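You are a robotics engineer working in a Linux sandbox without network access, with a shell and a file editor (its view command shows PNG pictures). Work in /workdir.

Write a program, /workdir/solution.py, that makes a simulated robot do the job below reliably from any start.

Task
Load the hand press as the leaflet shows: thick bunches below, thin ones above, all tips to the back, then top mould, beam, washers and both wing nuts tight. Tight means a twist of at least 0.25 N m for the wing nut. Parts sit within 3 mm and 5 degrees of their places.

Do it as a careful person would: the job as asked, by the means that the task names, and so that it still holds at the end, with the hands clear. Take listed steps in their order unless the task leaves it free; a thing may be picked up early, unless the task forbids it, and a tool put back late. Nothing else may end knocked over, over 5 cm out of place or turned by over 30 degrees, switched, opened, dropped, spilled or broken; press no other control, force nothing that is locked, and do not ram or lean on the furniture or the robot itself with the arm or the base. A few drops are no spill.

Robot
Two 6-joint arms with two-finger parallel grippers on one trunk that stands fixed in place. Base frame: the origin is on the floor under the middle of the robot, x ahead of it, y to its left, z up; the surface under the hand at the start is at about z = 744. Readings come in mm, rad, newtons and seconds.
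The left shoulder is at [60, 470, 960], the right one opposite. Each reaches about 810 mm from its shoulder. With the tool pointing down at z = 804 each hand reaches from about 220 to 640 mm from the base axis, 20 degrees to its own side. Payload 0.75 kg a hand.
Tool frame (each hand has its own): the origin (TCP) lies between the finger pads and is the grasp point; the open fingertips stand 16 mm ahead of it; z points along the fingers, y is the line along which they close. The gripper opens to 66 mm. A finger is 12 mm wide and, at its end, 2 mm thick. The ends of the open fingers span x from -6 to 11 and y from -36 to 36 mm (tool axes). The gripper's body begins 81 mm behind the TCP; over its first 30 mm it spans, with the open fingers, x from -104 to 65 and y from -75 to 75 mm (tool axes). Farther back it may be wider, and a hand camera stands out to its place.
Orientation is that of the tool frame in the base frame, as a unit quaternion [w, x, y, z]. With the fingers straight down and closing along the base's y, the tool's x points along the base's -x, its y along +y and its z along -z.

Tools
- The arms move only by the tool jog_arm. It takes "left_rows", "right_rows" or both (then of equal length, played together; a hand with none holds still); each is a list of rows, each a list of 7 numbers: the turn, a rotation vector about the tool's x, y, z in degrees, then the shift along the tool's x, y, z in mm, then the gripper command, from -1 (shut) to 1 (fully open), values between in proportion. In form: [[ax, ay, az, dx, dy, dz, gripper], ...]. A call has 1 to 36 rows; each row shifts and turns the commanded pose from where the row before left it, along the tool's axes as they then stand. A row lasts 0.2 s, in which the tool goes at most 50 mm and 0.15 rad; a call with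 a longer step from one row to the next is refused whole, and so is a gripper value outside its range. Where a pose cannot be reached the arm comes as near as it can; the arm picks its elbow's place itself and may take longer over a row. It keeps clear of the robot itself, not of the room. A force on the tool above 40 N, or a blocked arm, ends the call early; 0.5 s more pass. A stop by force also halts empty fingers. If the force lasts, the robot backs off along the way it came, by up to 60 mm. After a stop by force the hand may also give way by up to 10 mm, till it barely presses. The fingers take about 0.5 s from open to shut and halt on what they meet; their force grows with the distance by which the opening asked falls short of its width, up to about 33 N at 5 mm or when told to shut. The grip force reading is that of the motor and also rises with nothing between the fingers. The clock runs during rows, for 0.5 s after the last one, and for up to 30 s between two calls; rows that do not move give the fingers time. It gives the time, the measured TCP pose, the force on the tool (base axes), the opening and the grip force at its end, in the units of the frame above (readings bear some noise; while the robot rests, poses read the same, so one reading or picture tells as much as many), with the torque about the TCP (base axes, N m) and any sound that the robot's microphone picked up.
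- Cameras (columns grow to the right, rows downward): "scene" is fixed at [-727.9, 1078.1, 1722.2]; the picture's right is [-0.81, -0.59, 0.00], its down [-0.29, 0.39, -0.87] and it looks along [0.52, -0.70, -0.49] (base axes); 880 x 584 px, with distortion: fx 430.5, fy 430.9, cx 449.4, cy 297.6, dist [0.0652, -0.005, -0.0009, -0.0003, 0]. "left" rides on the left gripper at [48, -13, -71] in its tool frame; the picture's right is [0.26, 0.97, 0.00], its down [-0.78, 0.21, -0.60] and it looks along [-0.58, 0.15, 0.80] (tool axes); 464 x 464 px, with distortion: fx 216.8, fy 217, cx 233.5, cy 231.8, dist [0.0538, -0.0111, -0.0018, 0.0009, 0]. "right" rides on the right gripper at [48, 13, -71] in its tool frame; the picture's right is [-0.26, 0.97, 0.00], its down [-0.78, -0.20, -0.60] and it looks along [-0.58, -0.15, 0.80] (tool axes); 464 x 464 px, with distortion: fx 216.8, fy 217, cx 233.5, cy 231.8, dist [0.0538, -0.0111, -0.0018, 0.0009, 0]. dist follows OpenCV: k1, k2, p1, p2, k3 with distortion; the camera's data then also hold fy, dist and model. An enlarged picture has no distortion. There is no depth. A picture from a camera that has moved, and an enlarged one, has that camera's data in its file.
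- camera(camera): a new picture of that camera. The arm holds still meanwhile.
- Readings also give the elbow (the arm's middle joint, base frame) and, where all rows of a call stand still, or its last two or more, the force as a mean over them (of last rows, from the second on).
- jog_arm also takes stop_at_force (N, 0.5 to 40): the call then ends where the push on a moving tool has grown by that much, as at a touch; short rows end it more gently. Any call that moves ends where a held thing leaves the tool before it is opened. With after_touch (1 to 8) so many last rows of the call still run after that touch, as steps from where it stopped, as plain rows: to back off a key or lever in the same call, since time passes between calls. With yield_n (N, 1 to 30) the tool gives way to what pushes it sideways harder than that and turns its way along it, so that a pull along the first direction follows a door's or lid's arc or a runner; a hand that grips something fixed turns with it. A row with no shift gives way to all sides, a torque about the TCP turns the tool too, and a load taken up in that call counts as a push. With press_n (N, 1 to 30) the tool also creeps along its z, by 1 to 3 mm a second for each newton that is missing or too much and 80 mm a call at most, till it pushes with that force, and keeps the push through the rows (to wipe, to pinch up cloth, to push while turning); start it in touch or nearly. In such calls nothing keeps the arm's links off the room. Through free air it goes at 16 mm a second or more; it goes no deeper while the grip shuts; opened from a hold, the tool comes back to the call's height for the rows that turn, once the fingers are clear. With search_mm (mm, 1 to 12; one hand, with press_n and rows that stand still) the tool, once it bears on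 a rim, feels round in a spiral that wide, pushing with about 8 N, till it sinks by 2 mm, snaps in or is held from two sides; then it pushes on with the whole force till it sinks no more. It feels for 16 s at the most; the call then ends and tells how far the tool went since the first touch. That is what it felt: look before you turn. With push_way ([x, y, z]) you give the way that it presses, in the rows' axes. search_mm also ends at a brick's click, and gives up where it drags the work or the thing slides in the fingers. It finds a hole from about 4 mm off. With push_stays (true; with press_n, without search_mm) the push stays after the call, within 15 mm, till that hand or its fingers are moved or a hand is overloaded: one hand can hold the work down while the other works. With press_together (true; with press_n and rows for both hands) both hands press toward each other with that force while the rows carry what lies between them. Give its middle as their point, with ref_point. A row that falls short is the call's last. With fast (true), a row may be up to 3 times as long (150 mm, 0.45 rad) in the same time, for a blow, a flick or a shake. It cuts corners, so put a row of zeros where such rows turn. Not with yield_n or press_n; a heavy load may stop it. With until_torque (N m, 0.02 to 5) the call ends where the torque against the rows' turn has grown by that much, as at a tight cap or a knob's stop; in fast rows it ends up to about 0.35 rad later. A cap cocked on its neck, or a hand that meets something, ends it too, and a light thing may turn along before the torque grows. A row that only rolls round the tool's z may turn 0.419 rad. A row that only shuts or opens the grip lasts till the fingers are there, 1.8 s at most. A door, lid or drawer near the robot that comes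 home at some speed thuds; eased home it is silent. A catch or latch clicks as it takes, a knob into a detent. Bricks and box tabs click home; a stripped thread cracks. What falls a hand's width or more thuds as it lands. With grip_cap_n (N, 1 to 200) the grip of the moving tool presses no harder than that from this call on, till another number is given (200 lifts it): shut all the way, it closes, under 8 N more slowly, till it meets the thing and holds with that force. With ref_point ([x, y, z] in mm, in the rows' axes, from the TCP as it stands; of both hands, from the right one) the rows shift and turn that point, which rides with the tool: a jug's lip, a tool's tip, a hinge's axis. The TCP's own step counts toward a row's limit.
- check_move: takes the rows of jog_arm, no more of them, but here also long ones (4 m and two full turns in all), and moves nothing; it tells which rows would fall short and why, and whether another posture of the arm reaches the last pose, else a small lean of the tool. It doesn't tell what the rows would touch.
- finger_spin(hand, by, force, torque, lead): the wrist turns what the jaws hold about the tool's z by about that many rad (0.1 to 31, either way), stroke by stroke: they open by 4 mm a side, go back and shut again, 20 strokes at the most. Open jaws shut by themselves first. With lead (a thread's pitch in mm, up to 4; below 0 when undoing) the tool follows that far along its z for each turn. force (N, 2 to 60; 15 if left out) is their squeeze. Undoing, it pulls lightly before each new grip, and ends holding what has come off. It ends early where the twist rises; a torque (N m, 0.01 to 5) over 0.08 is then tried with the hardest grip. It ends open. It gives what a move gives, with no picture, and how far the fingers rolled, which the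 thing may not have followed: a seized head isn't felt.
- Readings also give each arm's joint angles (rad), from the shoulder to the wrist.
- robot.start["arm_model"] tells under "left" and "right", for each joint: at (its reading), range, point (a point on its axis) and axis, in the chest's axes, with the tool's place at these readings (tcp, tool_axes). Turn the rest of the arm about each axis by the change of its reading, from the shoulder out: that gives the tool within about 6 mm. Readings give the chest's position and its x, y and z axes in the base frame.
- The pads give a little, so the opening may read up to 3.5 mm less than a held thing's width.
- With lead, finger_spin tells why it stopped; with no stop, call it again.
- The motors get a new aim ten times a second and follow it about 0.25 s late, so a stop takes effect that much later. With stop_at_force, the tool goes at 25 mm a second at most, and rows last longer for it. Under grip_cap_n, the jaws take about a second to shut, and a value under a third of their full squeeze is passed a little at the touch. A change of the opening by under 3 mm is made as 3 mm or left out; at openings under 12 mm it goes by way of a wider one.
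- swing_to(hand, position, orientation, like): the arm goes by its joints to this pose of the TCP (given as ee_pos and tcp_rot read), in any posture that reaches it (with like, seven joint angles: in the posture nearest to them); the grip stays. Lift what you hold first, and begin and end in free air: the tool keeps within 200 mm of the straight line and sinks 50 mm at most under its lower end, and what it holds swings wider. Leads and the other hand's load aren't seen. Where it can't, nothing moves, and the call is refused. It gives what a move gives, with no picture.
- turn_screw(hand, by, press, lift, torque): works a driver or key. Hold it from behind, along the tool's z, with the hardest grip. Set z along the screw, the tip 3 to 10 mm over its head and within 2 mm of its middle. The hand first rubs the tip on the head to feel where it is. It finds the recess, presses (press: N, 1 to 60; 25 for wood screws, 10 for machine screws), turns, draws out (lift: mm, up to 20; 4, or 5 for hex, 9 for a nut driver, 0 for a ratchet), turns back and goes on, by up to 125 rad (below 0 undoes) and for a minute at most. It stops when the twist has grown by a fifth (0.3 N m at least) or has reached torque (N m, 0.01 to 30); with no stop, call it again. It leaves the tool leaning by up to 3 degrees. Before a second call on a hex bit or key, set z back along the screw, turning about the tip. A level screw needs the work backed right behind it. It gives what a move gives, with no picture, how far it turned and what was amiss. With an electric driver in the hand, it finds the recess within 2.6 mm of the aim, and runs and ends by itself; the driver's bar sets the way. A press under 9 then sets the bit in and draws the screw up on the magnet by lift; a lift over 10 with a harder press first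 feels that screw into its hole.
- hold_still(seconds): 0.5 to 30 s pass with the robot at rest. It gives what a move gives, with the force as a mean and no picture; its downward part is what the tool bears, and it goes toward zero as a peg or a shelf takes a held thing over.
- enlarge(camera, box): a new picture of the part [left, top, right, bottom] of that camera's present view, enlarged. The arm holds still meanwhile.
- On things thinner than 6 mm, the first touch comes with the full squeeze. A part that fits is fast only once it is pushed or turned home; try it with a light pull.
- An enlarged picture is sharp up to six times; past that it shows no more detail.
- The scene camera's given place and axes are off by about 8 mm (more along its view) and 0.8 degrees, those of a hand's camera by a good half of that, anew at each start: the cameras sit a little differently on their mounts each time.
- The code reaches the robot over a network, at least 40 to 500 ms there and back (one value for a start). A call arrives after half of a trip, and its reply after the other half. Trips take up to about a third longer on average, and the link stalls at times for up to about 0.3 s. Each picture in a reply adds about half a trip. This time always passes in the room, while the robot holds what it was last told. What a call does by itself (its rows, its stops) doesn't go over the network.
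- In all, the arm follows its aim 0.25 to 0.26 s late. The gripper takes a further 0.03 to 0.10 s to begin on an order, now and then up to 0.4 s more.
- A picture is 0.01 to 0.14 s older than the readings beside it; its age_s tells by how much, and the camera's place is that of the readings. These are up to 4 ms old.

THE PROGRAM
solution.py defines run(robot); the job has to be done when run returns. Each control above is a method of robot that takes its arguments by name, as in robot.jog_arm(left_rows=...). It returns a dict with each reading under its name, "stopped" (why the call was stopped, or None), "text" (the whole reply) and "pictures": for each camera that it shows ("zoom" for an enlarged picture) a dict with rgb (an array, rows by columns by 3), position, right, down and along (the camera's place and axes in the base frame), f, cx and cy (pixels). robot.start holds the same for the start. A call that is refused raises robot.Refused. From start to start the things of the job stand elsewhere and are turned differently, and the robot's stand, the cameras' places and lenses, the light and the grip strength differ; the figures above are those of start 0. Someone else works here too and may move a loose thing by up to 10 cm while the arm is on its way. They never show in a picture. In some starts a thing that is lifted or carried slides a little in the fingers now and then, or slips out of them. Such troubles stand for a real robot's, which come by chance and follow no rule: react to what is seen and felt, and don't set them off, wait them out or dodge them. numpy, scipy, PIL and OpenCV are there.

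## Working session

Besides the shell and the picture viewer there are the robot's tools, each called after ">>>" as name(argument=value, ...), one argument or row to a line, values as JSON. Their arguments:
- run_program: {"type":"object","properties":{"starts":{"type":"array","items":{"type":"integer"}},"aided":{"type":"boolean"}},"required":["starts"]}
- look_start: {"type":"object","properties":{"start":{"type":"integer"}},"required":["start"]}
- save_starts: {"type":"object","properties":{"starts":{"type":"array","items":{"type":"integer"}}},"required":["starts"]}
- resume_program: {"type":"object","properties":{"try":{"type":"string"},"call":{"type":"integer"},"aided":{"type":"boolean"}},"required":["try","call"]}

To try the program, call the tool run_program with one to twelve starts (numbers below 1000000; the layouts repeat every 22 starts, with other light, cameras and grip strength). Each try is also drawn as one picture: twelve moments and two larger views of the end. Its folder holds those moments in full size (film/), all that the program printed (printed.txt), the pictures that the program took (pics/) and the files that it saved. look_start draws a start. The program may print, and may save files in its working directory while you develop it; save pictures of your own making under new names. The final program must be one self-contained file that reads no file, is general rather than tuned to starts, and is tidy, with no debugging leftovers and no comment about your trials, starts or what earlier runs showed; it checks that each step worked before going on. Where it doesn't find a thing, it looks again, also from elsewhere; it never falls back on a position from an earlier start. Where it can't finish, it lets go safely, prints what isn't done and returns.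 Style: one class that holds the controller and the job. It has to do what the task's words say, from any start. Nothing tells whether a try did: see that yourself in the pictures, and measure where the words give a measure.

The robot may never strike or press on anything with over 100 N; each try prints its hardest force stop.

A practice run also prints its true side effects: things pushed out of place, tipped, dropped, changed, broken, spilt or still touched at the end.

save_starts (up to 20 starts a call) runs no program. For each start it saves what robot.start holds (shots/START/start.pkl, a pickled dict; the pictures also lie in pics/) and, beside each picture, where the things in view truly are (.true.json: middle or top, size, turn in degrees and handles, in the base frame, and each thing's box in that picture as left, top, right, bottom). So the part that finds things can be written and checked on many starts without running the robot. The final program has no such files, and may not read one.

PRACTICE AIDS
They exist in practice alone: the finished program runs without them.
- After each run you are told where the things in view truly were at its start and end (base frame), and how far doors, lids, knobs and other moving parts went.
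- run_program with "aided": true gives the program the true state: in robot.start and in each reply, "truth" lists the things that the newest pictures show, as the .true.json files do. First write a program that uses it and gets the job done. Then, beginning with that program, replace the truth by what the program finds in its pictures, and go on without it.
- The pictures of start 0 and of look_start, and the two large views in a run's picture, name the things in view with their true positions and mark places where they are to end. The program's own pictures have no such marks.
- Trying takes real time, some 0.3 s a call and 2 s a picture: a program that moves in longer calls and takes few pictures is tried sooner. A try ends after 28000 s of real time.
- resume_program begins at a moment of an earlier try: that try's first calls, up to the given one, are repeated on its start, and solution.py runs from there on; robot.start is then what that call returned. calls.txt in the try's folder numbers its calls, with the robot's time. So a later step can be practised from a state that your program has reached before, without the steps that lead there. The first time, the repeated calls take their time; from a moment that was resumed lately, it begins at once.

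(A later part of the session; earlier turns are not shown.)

View /tmp/m.png

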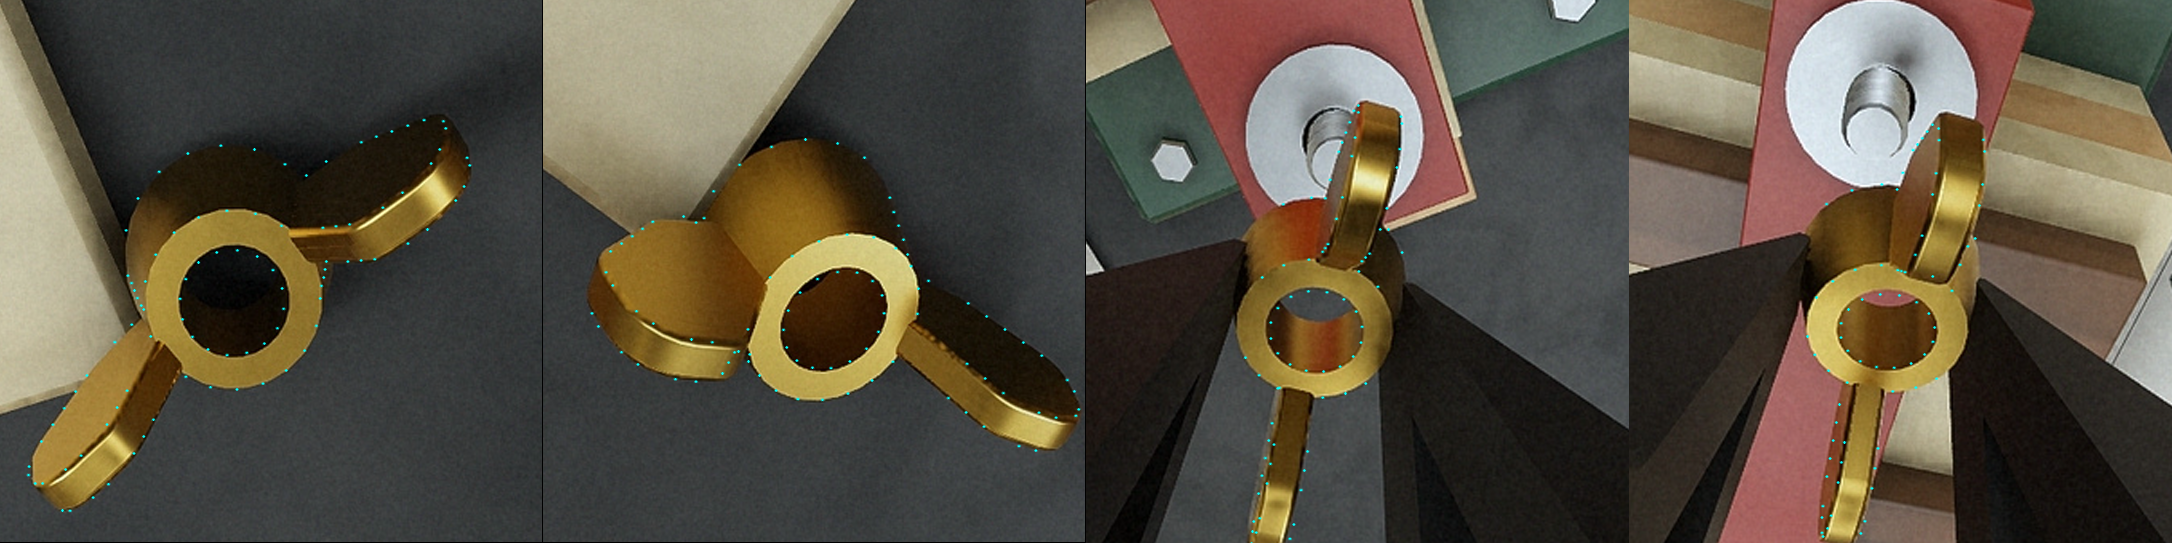

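```bash
cd /workdir/dev && ls -la . parts && wc -l parts/*
```

```text
.:
total 68712
drwxr-xr-x 3 agent agent     4096 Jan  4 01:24 .
drwxr-xr-x 7 agent agent     4096 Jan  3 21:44 ..
-rw-r--r-- 1 agent agent 67570944 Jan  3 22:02 V5.pkl
-rw-r--r-- 1 agent agent      679 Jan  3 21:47 a1.py
-rw-r--r-- 1 agent agent      986 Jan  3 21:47 a2.py
-rw-r--r-- 1 agent agent      513 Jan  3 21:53 a3.py
-rw-r--r-- 1 agent agent     2267 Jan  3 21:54 a4.py
-rw-r--r-- 1 agent agent     1383 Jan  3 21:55 a5.py
-rw-r--r-- 1 agent agent      474 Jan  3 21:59 a6.py
-rw-r--r-- 1 agent agent     1099 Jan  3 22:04 a7.py
-rw-r--r-- 1 agent agent     1296 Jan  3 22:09 a8.py
-rw-r--r-- 1 agent agent     1081 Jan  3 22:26 a9.py
-rw-r--r-- 1 agent agent     1757 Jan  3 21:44 base0.py
-rw-r--r-- 1 agent agent      616 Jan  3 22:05 build.py
-rw-r--r-- 1 agent agent      613 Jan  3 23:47 c1.py
-rw-r--r-- 1 agent agent      543 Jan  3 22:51 c10.py
-rw-r--r-- 1 agent agent      538 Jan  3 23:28 c11.py
-rw-r--r-- 1 agent agent     1442 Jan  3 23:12 c12.py
-rw-r--r-- 1 agent agent     1908 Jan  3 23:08 c13.py
-rw-r--r-- 1 agent agent     1590 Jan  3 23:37 c14.py
-rw-r--r-- 1 agent agent      996 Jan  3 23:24 c15.py
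-rw-r--r-- 1 agent agent      550 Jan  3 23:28 c16.py
-rw-r--r-- 1 agent agent      789 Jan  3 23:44 c17.py
-rw-r--r-- 1 agent agent      703 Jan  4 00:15 c18.py
-rw-r--r-- 1 agent agent     1077 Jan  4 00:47 c19.py
-rw-r--r-- 1 agent agent      485 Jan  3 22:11 c2.py
-rw-r--r-- 1 agent agent      785 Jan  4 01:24 c20.py
-rw-r--r-- 1 agent agent      478 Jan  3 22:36 c3.py
-rw-r--r-- 1 agent agent     1125 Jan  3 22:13 c4.py
-rw-r--r-- 1 agent agent      661 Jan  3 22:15 c5.py
-rw-r--r-- 1 agent agent     1088 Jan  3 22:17 c6.py
-rw-r--r-- 1 agent agent      294 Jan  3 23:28 c7.py
-rw-r--r-- 1 agent agent      601 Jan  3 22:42 c8.py
-rw-r--r-- 1 agent agent      708 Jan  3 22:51 c9.py
-rw-r--r-- 1 agent agent      320 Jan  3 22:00 cal0_0.5.npy
-rw-r--r-- 1 agent agent      320 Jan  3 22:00 cal0_0.npy
-rw-r--r-- 1 agent agent     3797 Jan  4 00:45 dbg.py
-rw-r--r-- 1 agent agent      817 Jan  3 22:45 dry.py
-rw-r--r-- 1 agent agent     1358 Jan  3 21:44 e1.py
-rw-r--r-- 1 agent agent     1239 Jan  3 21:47 e2.py
-rw-r--r-- 1 agent agent     3345 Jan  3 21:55 e3.py
-rw-r--r-- 1 agent agent      646 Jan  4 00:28 ed.py
-rw-r--r-- 1 agent agent      418 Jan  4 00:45 fl.py
-rw-r--r-- 1 agent agent     3340 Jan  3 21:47 kin0.py
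-rwxr-xr-x 1 agent agent      322 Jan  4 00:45 lg
-rw-r--r-- 1 agent agent        0 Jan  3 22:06 log.txt
-rwxr-xr-x 1 agent agent       67 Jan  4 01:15 lr
-rw-r--r-- 1 agent agent      704 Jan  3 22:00 m2.py
-rw-r--r-- 1 agent agent     4463 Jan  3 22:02 m3.py
-rw-r--r-- 1 agent agent     1069 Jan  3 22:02 m4.py
-rw-r--r-- 1 agent agent     1304 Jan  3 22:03 m5.py
-rw-r--r-- 1 agent agent     2723 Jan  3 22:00 meas.py
-rw-r--r-- 1 agent agent     2768 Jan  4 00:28 off.py
-rw-r--r-- 1 agent agent      778 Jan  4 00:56 p1.py
-rw-r--r-- 1 agent agent      540 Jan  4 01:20 p2.py
drwxr-xr-x 2 agent agent     4096 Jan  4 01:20 parts
-rw-r--r-- 1 agent agent     1297 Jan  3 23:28 plot.py
-rw-r--r-- 1 agent agent      605 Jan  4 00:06 prof.py
-rw-r--r-- 1 agent agent     4799 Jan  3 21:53 sfm.py
-rw-r--r-- 1 agent agent  1215937 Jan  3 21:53 sfm_004_start0.pkl
-rw-r--r-- 1 agent agent  1267593 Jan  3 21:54 sfm_004_start6.pkl
-rw-r--r-- 1 agent agent     1329 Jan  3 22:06 t1.py
-rw-r--r-- 1 agent agent     1437 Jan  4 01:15 t10.py
-rw-r--r-- 1 agent agent      593 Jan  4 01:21 t11.py
-rw-r--r-- 1 agent agent     1054 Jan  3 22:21 t2.py
-rw-r--r-- 1 agent agent     2269 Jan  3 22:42 t3.py
-rw-r--r-- 1 agent agent     1685 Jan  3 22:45 t4.py
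-rw-r--r-- 1 agent agent      857 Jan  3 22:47 t5.py
-rw-r--r-- 1 agent agent      647 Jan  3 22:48 t6.py
-rw-r--r-- 1 agent agent      588 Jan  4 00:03 t7.py
-rw-r--r-- 1 agent agent      627 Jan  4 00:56 t8.py
-rw-r--r-- 1 agent agent     1464 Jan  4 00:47 t9.py
-rw-r--r-- 1 agent agent      398 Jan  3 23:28 v1.py
-rw-r--r-- 1 agent agent      460 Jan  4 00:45 vw.py

parts:
total 128
drwxr-xr-x 2 agent agent  4096 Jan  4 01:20 .
drwxr-xr-x 3 agent agent  4096 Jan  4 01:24 ..
-rw-r--r-- 1 agent agent  3112 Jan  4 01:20 00_head.py
-rw-r--r-- 1 agent agent  3726 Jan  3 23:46 05_util.py
-rw-r--r-- 1 agent agent 11605 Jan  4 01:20 07_shapes.py
-rw-r--r-- 1 agent agent 12547 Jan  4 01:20 10_arm.py
-rw-r--r-- 1 agent agent  4649 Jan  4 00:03 20_view.py
-rw-r--r-- 1 agent agent  7353 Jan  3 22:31 30_calib.py
-rw-r--r-- 1 agent agent  8463 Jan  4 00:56 40_fit.py
-rw-r--r-- 1 agent agent  8366 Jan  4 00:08 45_find.py
-rw-r--r-- 1 agent agent  6725 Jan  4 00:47 50_plan.py
-rw-r--r-- 1 agent agent  2793 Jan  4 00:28 60_survey.py
-rw-r--r-- 1 agent agent  6480 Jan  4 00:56 70_grasp.py
-rw-r--r-- 1 agent agent  8302 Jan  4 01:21 75_handle.py
-rw-r--r-- 1 agent agent  5786 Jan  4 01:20 80_screw.py
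-rw-r--r-- 1 agent agent   950 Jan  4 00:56 90_job.py
   77 parts/00_head.py
  127 parts/05_util.py
  207 parts/07_shapes.py
  254 parts/10_arm.py
   91 parts/20_view.py
  120 parts/30_calib.py
  135 parts/40_fit.py
  135 parts/45_find.py
  123 parts/50_plan.py
   55 parts/60_survey.py
   95 parts/70_grasp.py
  149 parts/75_handle.py
   94 parts/80_screw.py
   24 parts/90_job.py
 1686 total
```

```bash
cd /workdir/dev && cat build.py dbg.py ed.py lg lr vw.py fl.py; cat parts/00_head* parts/05_util*
```

```text
import sys,glob,pickle,zlib,base64
def source(): return ''.join(open(f).read() for f in sorted(glob.glob('/workdir/dev/parts/*.py')))
if __name__=='__main__':
    s=source()
    if len(sys.argv)>1:
        s+=open('/workdir/dev/dbg.py').read()+'\nSTATE=None\n'
        if len(sys.argv)>2:
            m=pickle.load(open(f'/workdir/runs/{sys.argv[2]}/log.pkl','rb'))['marks'][sys.argv[3]]
            s+='STATE=%r\n'%base64.b64encode(zlib.compress(m)); print('resume at call',pickle.loads(m)['ncall'])
        s+=open(sys.argv[1]).read()
    compile(s,'solution.py','exec'); open('/workdir/solution.py','w').write(s)


import pickle, time, traceback, base64, zlib
np.set_printoptions(precision=2, suppress=True, linewidth=200)
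class Dbg(PressLoader):
    def __init__(s, robot, state=None):
        s.ncall = 0; s.log = []; s.vlog = []; s.txt = open('log.txt', 'w'); s.marks = {}
        if state is None: super().__init__(robot)
        else:
            s.__dict__.update(pickle.loads(zlib.decompress(base64.b64decode(state)))); s.robot = robot; unpack(s)
    def call(s, name, **k):
        t = time.time(); r = super().call(name, **k); s.ncall += 1
        s.log.append(dict(n=s.ncall, name=name, k={a: b for a, b in k.items() if 'rows' not in a}, wall=time.time() - t, r={a: b for a, b in r.items() if a not in ('pictures', 'text')}, q={h: s.arms[h].q.copy() for h in HANDS}, cmd={h: s.arms[h].command.copy() for h in HANDS}))
        if r.get('stopped'): s.say('STOPPED', r['stopped'])
        odd = {a: b for a, b in r.items() if not a.startswith(('left_', 'right_', 'chest', 'clock', 'truth', 'text', 'pictures', 'stop', 'taken')) and 'joints allow' not in a}
        if odd and name != 'enlarge': s.say('ODD', odd)
        if 'truth' in r: s.truth = r['truth']
        return r
    def make_view(s, hand, picture):
        v = super().make_view(hand, picture); v.n = s.ncall
        d = {a: b for a, b in v.__dict__.items() if a not in ('light', 'free')}; d['rgb'] = cv2.imencode('.jpg', v.rgb, [cv2.IMWRITE_JPEG_QUALITY, 96, cv2.IMWRITE_JPEG_SAMPLING_FACTOR, cv2.IMWRITE_JPEG_SAMPLING_FACTOR_444])[1]; d['things'] = [(t.kind, t.pose.copy()) for t in s.things]; s.vlog.append(d); return v
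    def say(s, *a): print('[%d %.0fs]' % (s.ncall, s.reading['clock']), *[round(float(x), 2) if isinstance(x, float) else x for x in a], file=s.txt, flush=True)
    def mark(s, name):
        D = {k: v for k, v in s.__dict__.items() if k not in ('robot', 'log', 'vlog', 'txt', 'marks')}
        s.marks[name] = pickle.dumps(pack(D)); s.say('MARK', name)
    def finish(s, **extra):
        pickle.dump(dict(log=s.log, views=s.vlog, marks=s.marks, start=s.robot.start, **extra), open('log.pkl', 'wb'))
def session(robot, body):
    d = Dbg(robot, STATE)
    if STATE is not None:
        d.reading = dict(robot.start)
    try: body(d)
    except Exception: d.say(traceback.format_exc()); print(traceback.format_exc()[-80:])
    d.finish()
def mm(g): return (g * np.repeat([1, 1000], 3)).round(1)
def show(T): return np.r_[T[:3, 3], np.degrees(heading(T[:3, 0])), T[:2, 2] * 1000].round(1)

def pack(D):
    T = D['things']; ix = lambda v: ('#', T.index(v)) if isinstance(v, Thing) else v
    D = {k: ix(v) for k, v in D.items()}; D['things'] = [{k: ix(v) for k, v in vars(t).items() if k not in ('shape', 'screens')} for t in T]
    D['arms'] = {h: Record(**{k: ix(v) for k, v in vars(a).items()}) for h, a in D['arms'].items()}; return D
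def unpack(s):
    T = [Thing(t['kind'], t['pose']) for t in s.things]
    for t, u in zip(T, s.things): t.__dict__.update(u)
    s.things = T
    for o in [s, *T, *s.arms.values()]:
        for k, v in list(vars(o).items()):
            if isinstance(v, tuple) and len(v) == 2 and isinstance(v[0], str) and v[0] == '#': setattr(o, k, T[v[1]])
def get(d, kind): return [t for t in d.things if t.kind == kind][0]
def ball(c, r): return np.array(c) + r * np.r_[np.eye(3), -np.eye(3)]
def lag(d, h='left'): a = d.arms[h]; T, p, x = d.chain(h, a.q); return (np.linalg.solve(np.vstack([np.cross(x, T[:3, 3] - p).T, x.T]), gap(T, a.command)) * 1000).round(0)
def tell(d, name): d.say([(t['centre'], t['yaw'], t['tilt']) for t in getattr(d, 'truth', []) if name in t['name']])
def state(d, tag, h='left'): d.say(tag, d.tool(h)[:3, 3] - Z * d.table, 'open', d.opening(h), d.reading[h + '_grasp_force'], 'lag', lag(d, h), 'F', d.reading[h + '_wrist_force'], d.reading[h + '_ft_torque'])
def sub(f,a,b,n=1):
    p='/workdir/dev/'+(f if f.endswith('.py') else __import__('glob').glob('parts/'+f+'*',root_dir='/workdir/dev')[0]); s=open(p).read()
    assert s.count(a)>=1 and (n==0 or s.count(a)==n),(f,a[:60],s.count(a)); open(p,'w').write(s.replace(a,b))
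def method(f,name,new):
    """replace a method (or top-level function) by new text"""
    import re,glob
    p=glob.glob('/workdir/dev/parts/'+f+'*')[0]; s=open(p).read()
    m=re.search(r'^( *)(@\w+\n *)?def %s\(.*?(?=^\n+\1\S|^\n+\S|\Z)'%name,s,re.S|re.M); assert m,name
    open(p,'w').write(s[:m.start()]+(new.strip('\n')+'\n' if new else '')+s[m.end()+(0 if new else 1):])
#!/bin/bash
# lg run [grep pattern] : compact log
grep -E "${2:-.}" /workdir/runs/$1/log.txt | grep -v "stops so far" | sed -E 's/ +/ /g; s/\[ /[/g; s/ \]/]/g; s/\. / /g; s/\.\]/]/g; s/ [0-9]+s\]/]/; s/-0 /0 /g; s/ \(the readings.*//; s/; the commanded.*//; s/the force on the tool passed its limit//' | cut -c1-${W:-150}
#!/bin/bash
/workdir/dev/lg $1 | awk -F'[][]' "\$2>=$2 && \$2<=$3"
"""vw.py run size cols n1 n2 ... : pictures by call number"""
from off import *
L=load(sys.argv[1]); sz=int(sys.argv[2]); W={v.n:v for v in L['views']}; ims=[]
for a in sys.argv[4:]:
    lo,hi=map(int,(a.split('-')*2)[:2]) if '-' in a else (int(a),int(a))
    for n in W:
        if lo<=n<=hi: im=cv2.resize(W[n].rgb[...,::-1],(sz,sz),interpolation=cv2.INTER_AREA); cv2.putText(im,str(n),(3,14),0,.5,(0,255,255),1); ims.append(im)
mosaic(ims,int(sys.argv[3]))
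from off import *
L=load(sys.argv[1]); d=restore(L,list(L['marks'])[0]); h=sys.argv[2]
for e in L['log']:
    if int(sys.argv[3])<=e['n']<=int(sys.argv[4]) and h+'_ee_pos' in e['r']:
        r=e['r']; print(e['n'],e['name'][:4],np.array(r[h+'_ee_pos']),'F',np.array(r[h+'_wrist_force']),'T',np.array(r[h+'_ft_torque']),'o',r[h+'_opening'],'q',e['q'][h][[1,2,4]],'cmd',mm(gap(d.chain(h,e['q'][h])[0],e['cmd'][h]))[:3])
"""Loads a cigar hand press with two camera-guided arms.

Lengths are in mm and angles in rad. A pose is a 4 x 4 matrix in the base frame.
"""
from itertools import islice, product
from types import SimpleNamespace as Record

import cv2
import numpy as np
from scipy.linalg import block_diag
from scipy.sparse import coo_matrix
from scipy.sparse.csgraph import connected_components, dijkstra
from scipy.spatial import ConvexHull
from scipy.spatial.transform import Rotation

HANDS = ("left", "right")
SIDE = {"left": 1, "right": -1}
OTHER = {"left": "right", "right": "left"}
X, Y, Z = np.eye(3)
DOWN = np.diag([-1.0, 1.0, -1.0])

# The arm: link lengths, and each joint's stiffness, sag per mm of lever, and friction band.
JOINTS = [0, 1, 3, 4, 5, 6]
UPPER_ARM = np.array([59.55, 0.0, 300.0])
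FOREARM = 300.0
WRIST = 199.744
STIFFNESS = 1e3 * np.array([43, 265, 227, 78, 37, 10.4])
SAG = 1e-5 * np.array([0, 4.3, 3.1, 9, 2.7, 0])
SLACK = 1e-3 * np.array([1.8, 2.0, 6.8, 1.7, 2.7, 1.7])
SPARE = np.array([0.05, 0.02, 0.05, 0.05, 0.04, 0.05])
OPEN = 66.0
PICTURE = 464

# What is calibrated for each arm, with its likely size: joint offsets (6), the camera's shift
# and turn on its mount (6), and the shift and tilt of the arm's base (5).
ARM_SPREAD = np.array([0.02, 0.01, 0.01, 0.06, 0.03, 0.05] + [4.0] * 3 + [0.008] * 3
                      + [4.0] * 3 + [0.005] * 2)
VIEW_SPREAD = np.array([0.3] * 3 + [0.001] * 3)

SLIDE = (3, 0.7, 2, 0.02, 0.1, 0.02)
ROUGH = (6, 6, 8, 0.005, 0.005, 0.03)

# The press and its parts, in their own axes: x from rod to rod, y to the back, z up from the foot.
LAYERS = ("middle mould", "press", "top mould", "beam")
FLAT = (*LAYERS, "leaflet", "board", "rack")
BUNCHES = ("thick bunch", "thin bunch")
SMALL = {"thin bunch": 6, "thick bunch": 6, "washer": 2, "wing nut": 2}
HOVER = 36.0
REGRASP = 14.0
CRAMP = 4.5
BITE = 2.0
BENCH = (625, 316)
REACH = ((120, -760), (900, 800))
USUAL_TABLE = 740.0
ROD_X = (-131.0, 131.0)
ROD_TOP = 130.0
ROD_STEP = 104.0
NUT_SEAT = 118.0
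LEAD = 1.5 / (2 * np.pi)
RIB_X = (-85.0, 0.0, 85.0)
GROOVE_X = 35.0 * (np.arange(6) - 2.5)

# The leaflet's steps: what goes in, at which places along the press, and at what height.
STEPS = [("thick bunch", GROOVE_X, 36), ("middle mould", [0], 36), ("thin bunch", GROOVE_X, 62),
         ("top mould", [0], 62), ("beam", [0], 96), ("washer", ROD_X, 116), ("wing nut", ROD_X, 128)]

# Where the left hand looks round from; the right hand mirrors it. Place, heading, lean and roll.
SURVEY = [(430, 170, 1000, -25, 40, 165), (400, 200, 985, -30, 15, 95), (330, 330, 1000, -20, 0, 20),
          (380, 470, 985, 0, 15, -70), (480, 520, 1000, 0, 36, -165), (620, 450, 975, -10, 55, -150),
          (470, 330, 975, -70, 65, -160), (330, 380, 990, 40, 50, -120), (330, 400, 1000, -20, 30, 135),
          (540, 330, 1000, -10, 50, 160)]

# Forces and torques, a row each, that shake a part over the step below the rods' threads.
SHAKE = (np.sin(np.outer(np.linspace(0, 2 * np.pi, 36), (3, 2, 0, 0, 0, 4))) * (4, 4, 0, 0, 0, 350)
         - (0, 0, 3, 0, 0, 0))

PARKED = np.array([-0.1, -0.3, 2.0, 0, 1.3, 0])

def rot_x(a):
    c, s = np.cos(a), np.sin(a)
    return np.array([[1, 0, 0], [0, c, -s], [0, s, c]])


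def rot_y(a):
    c, s = np.cos(a), np.sin(a)
    return np.array([[c, 0, s], [0, 1, 0], [-s, 0, c]])


def rot_z(a):
    c, s = np.cos(a), np.sin(a)
    return np.array([[c, -s, 0], [s, c, 0], [0, 0, 1]])


def rot(vector):
    """The rotation matrix of a rotation vector."""
    return cv2.Rodrigues(np.array(vector, float))[0]


def rotvec(matrix):
    return Rotation.from_matrix(matrix[:3, :3]).as_rotvec()


def frame(position=(0, 0, 0), rotation=np.eye(3)):
    pose = np.eye(4)
    pose[:3, :3] = rotation
    pose[:3, 3] = position
    return pose


def inverse(pose):
    return frame(-pose[:3, 3] @ pose[:3, :3], pose[:3, :3].T)


def apply(pose, points):
    return np.asarray(points, float) @ pose[:3, :3].T + pose[:3, 3]


def moved(pose, shift=(0, 0, 0), turn=(0, 0, 0)):
    """The pose shifted, and turned about its own origin, both in base axes."""
    return frame(pose[:3, 3] + shift, rot(turn) @ pose[:3, :3])


def gap(start, goal):
    """The shift and the turn that `moved` needs to get from one pose to another."""
    return np.r_[goal[:3, 3] - start[:3, 3], rotvec(goal[:3, :3] @ start[:3, :3].T)]


def blend(start, goal, share):
    step = gap(start, goal) * share
    return moved(start, step[:3], step[3:])


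def norm(vectors):
    return np.linalg.norm(vectors, axis=-1)


def unit(vectors):
    vectors = np.asarray(vectors, float)
    return vectors / (norm(vectors)[..., None] + 1e-12)


def skew(vectors):
    """The cross-product matrix of each vector."""
    return np.cross(np.eye(3), np.asarray(vectors)[..., None, :])


def lever(arm):
    """Carries a small shift and turn about one point over to a point that lies `arm` from it."""
    return np.block([[np.eye(3), -skew(arm)], [np.zeros((3, 3)), np.eye(3)]])


def leeway(spread, pose=np.eye(4)):
    """The likely shifts and turns of something, given along a pose's axes, as columns in base axes."""
    return block_diag(pose[:3, :3], pose[:3, :3]) * spread


def wrap(angle, period=2 * np.pi):
    return (angle + period / 2) % period - period / 2


def heading(vector):
    return np.arctan2(vector[1], vector[0])


def level(pose, height):
    """The pose set flat at a height."""
    return frame([*pose[:2, 3], height], rot_z(heading(pose[:3, 0])))


def totals(index, values, count=None):
    """The sum of the values that share each index."""
    sums = np.zeros((count or index.max() + 1, *values.shape[1:]))
    np.add.at(sums, index, values)
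    return sums


def grid(low, high, step, height):
    """Places on a level, with x along the columns and y along the rows."""
    xs, ys = (np.arange(low[k], high[k], step, dtype=float) for k in (0, 1))
    return np.stack(np.broadcast_arrays(xs, ys[:, None], height), -1)


def sample(image, pixels, mode=cv2.INTER_LINEAR):
    return cv2.remap(image, np.asarray(pixels, np.float32), None, mode)


def tone(colours):
    return np.log(np.add(colours, 8, dtype=np.float32))


def alike(tones, shape):
    """How near, from 0 to 1, tones are to a shape's colour. Hue counts more than warmth or brightness."""
    odds = (tones - tone(shape.colour)) @ np.array([[-16, 32, -16], [6, 0, -6], [0, 4, 0]]).T
    return np.exp(-np.sum(odds ** 2, -1) / (10 if shape.matt else 25))


def pointing(bearing, lean, roll):
    """The tool pointing down, leaned out towards a bearing, and rolled about itself."""
    return rot_z(bearing) @ rot_y(-lean) @ DOWN @ rot_z(roll)



LOOKS = np.array([frame(rotation=pointing(*np.radians([bearing, lean, roll]))) for lean in range(0, 61, 15)
                  for bearing in range(0, 360 if lean else 1, 30) for roll in range(0, 360, 30)])
```

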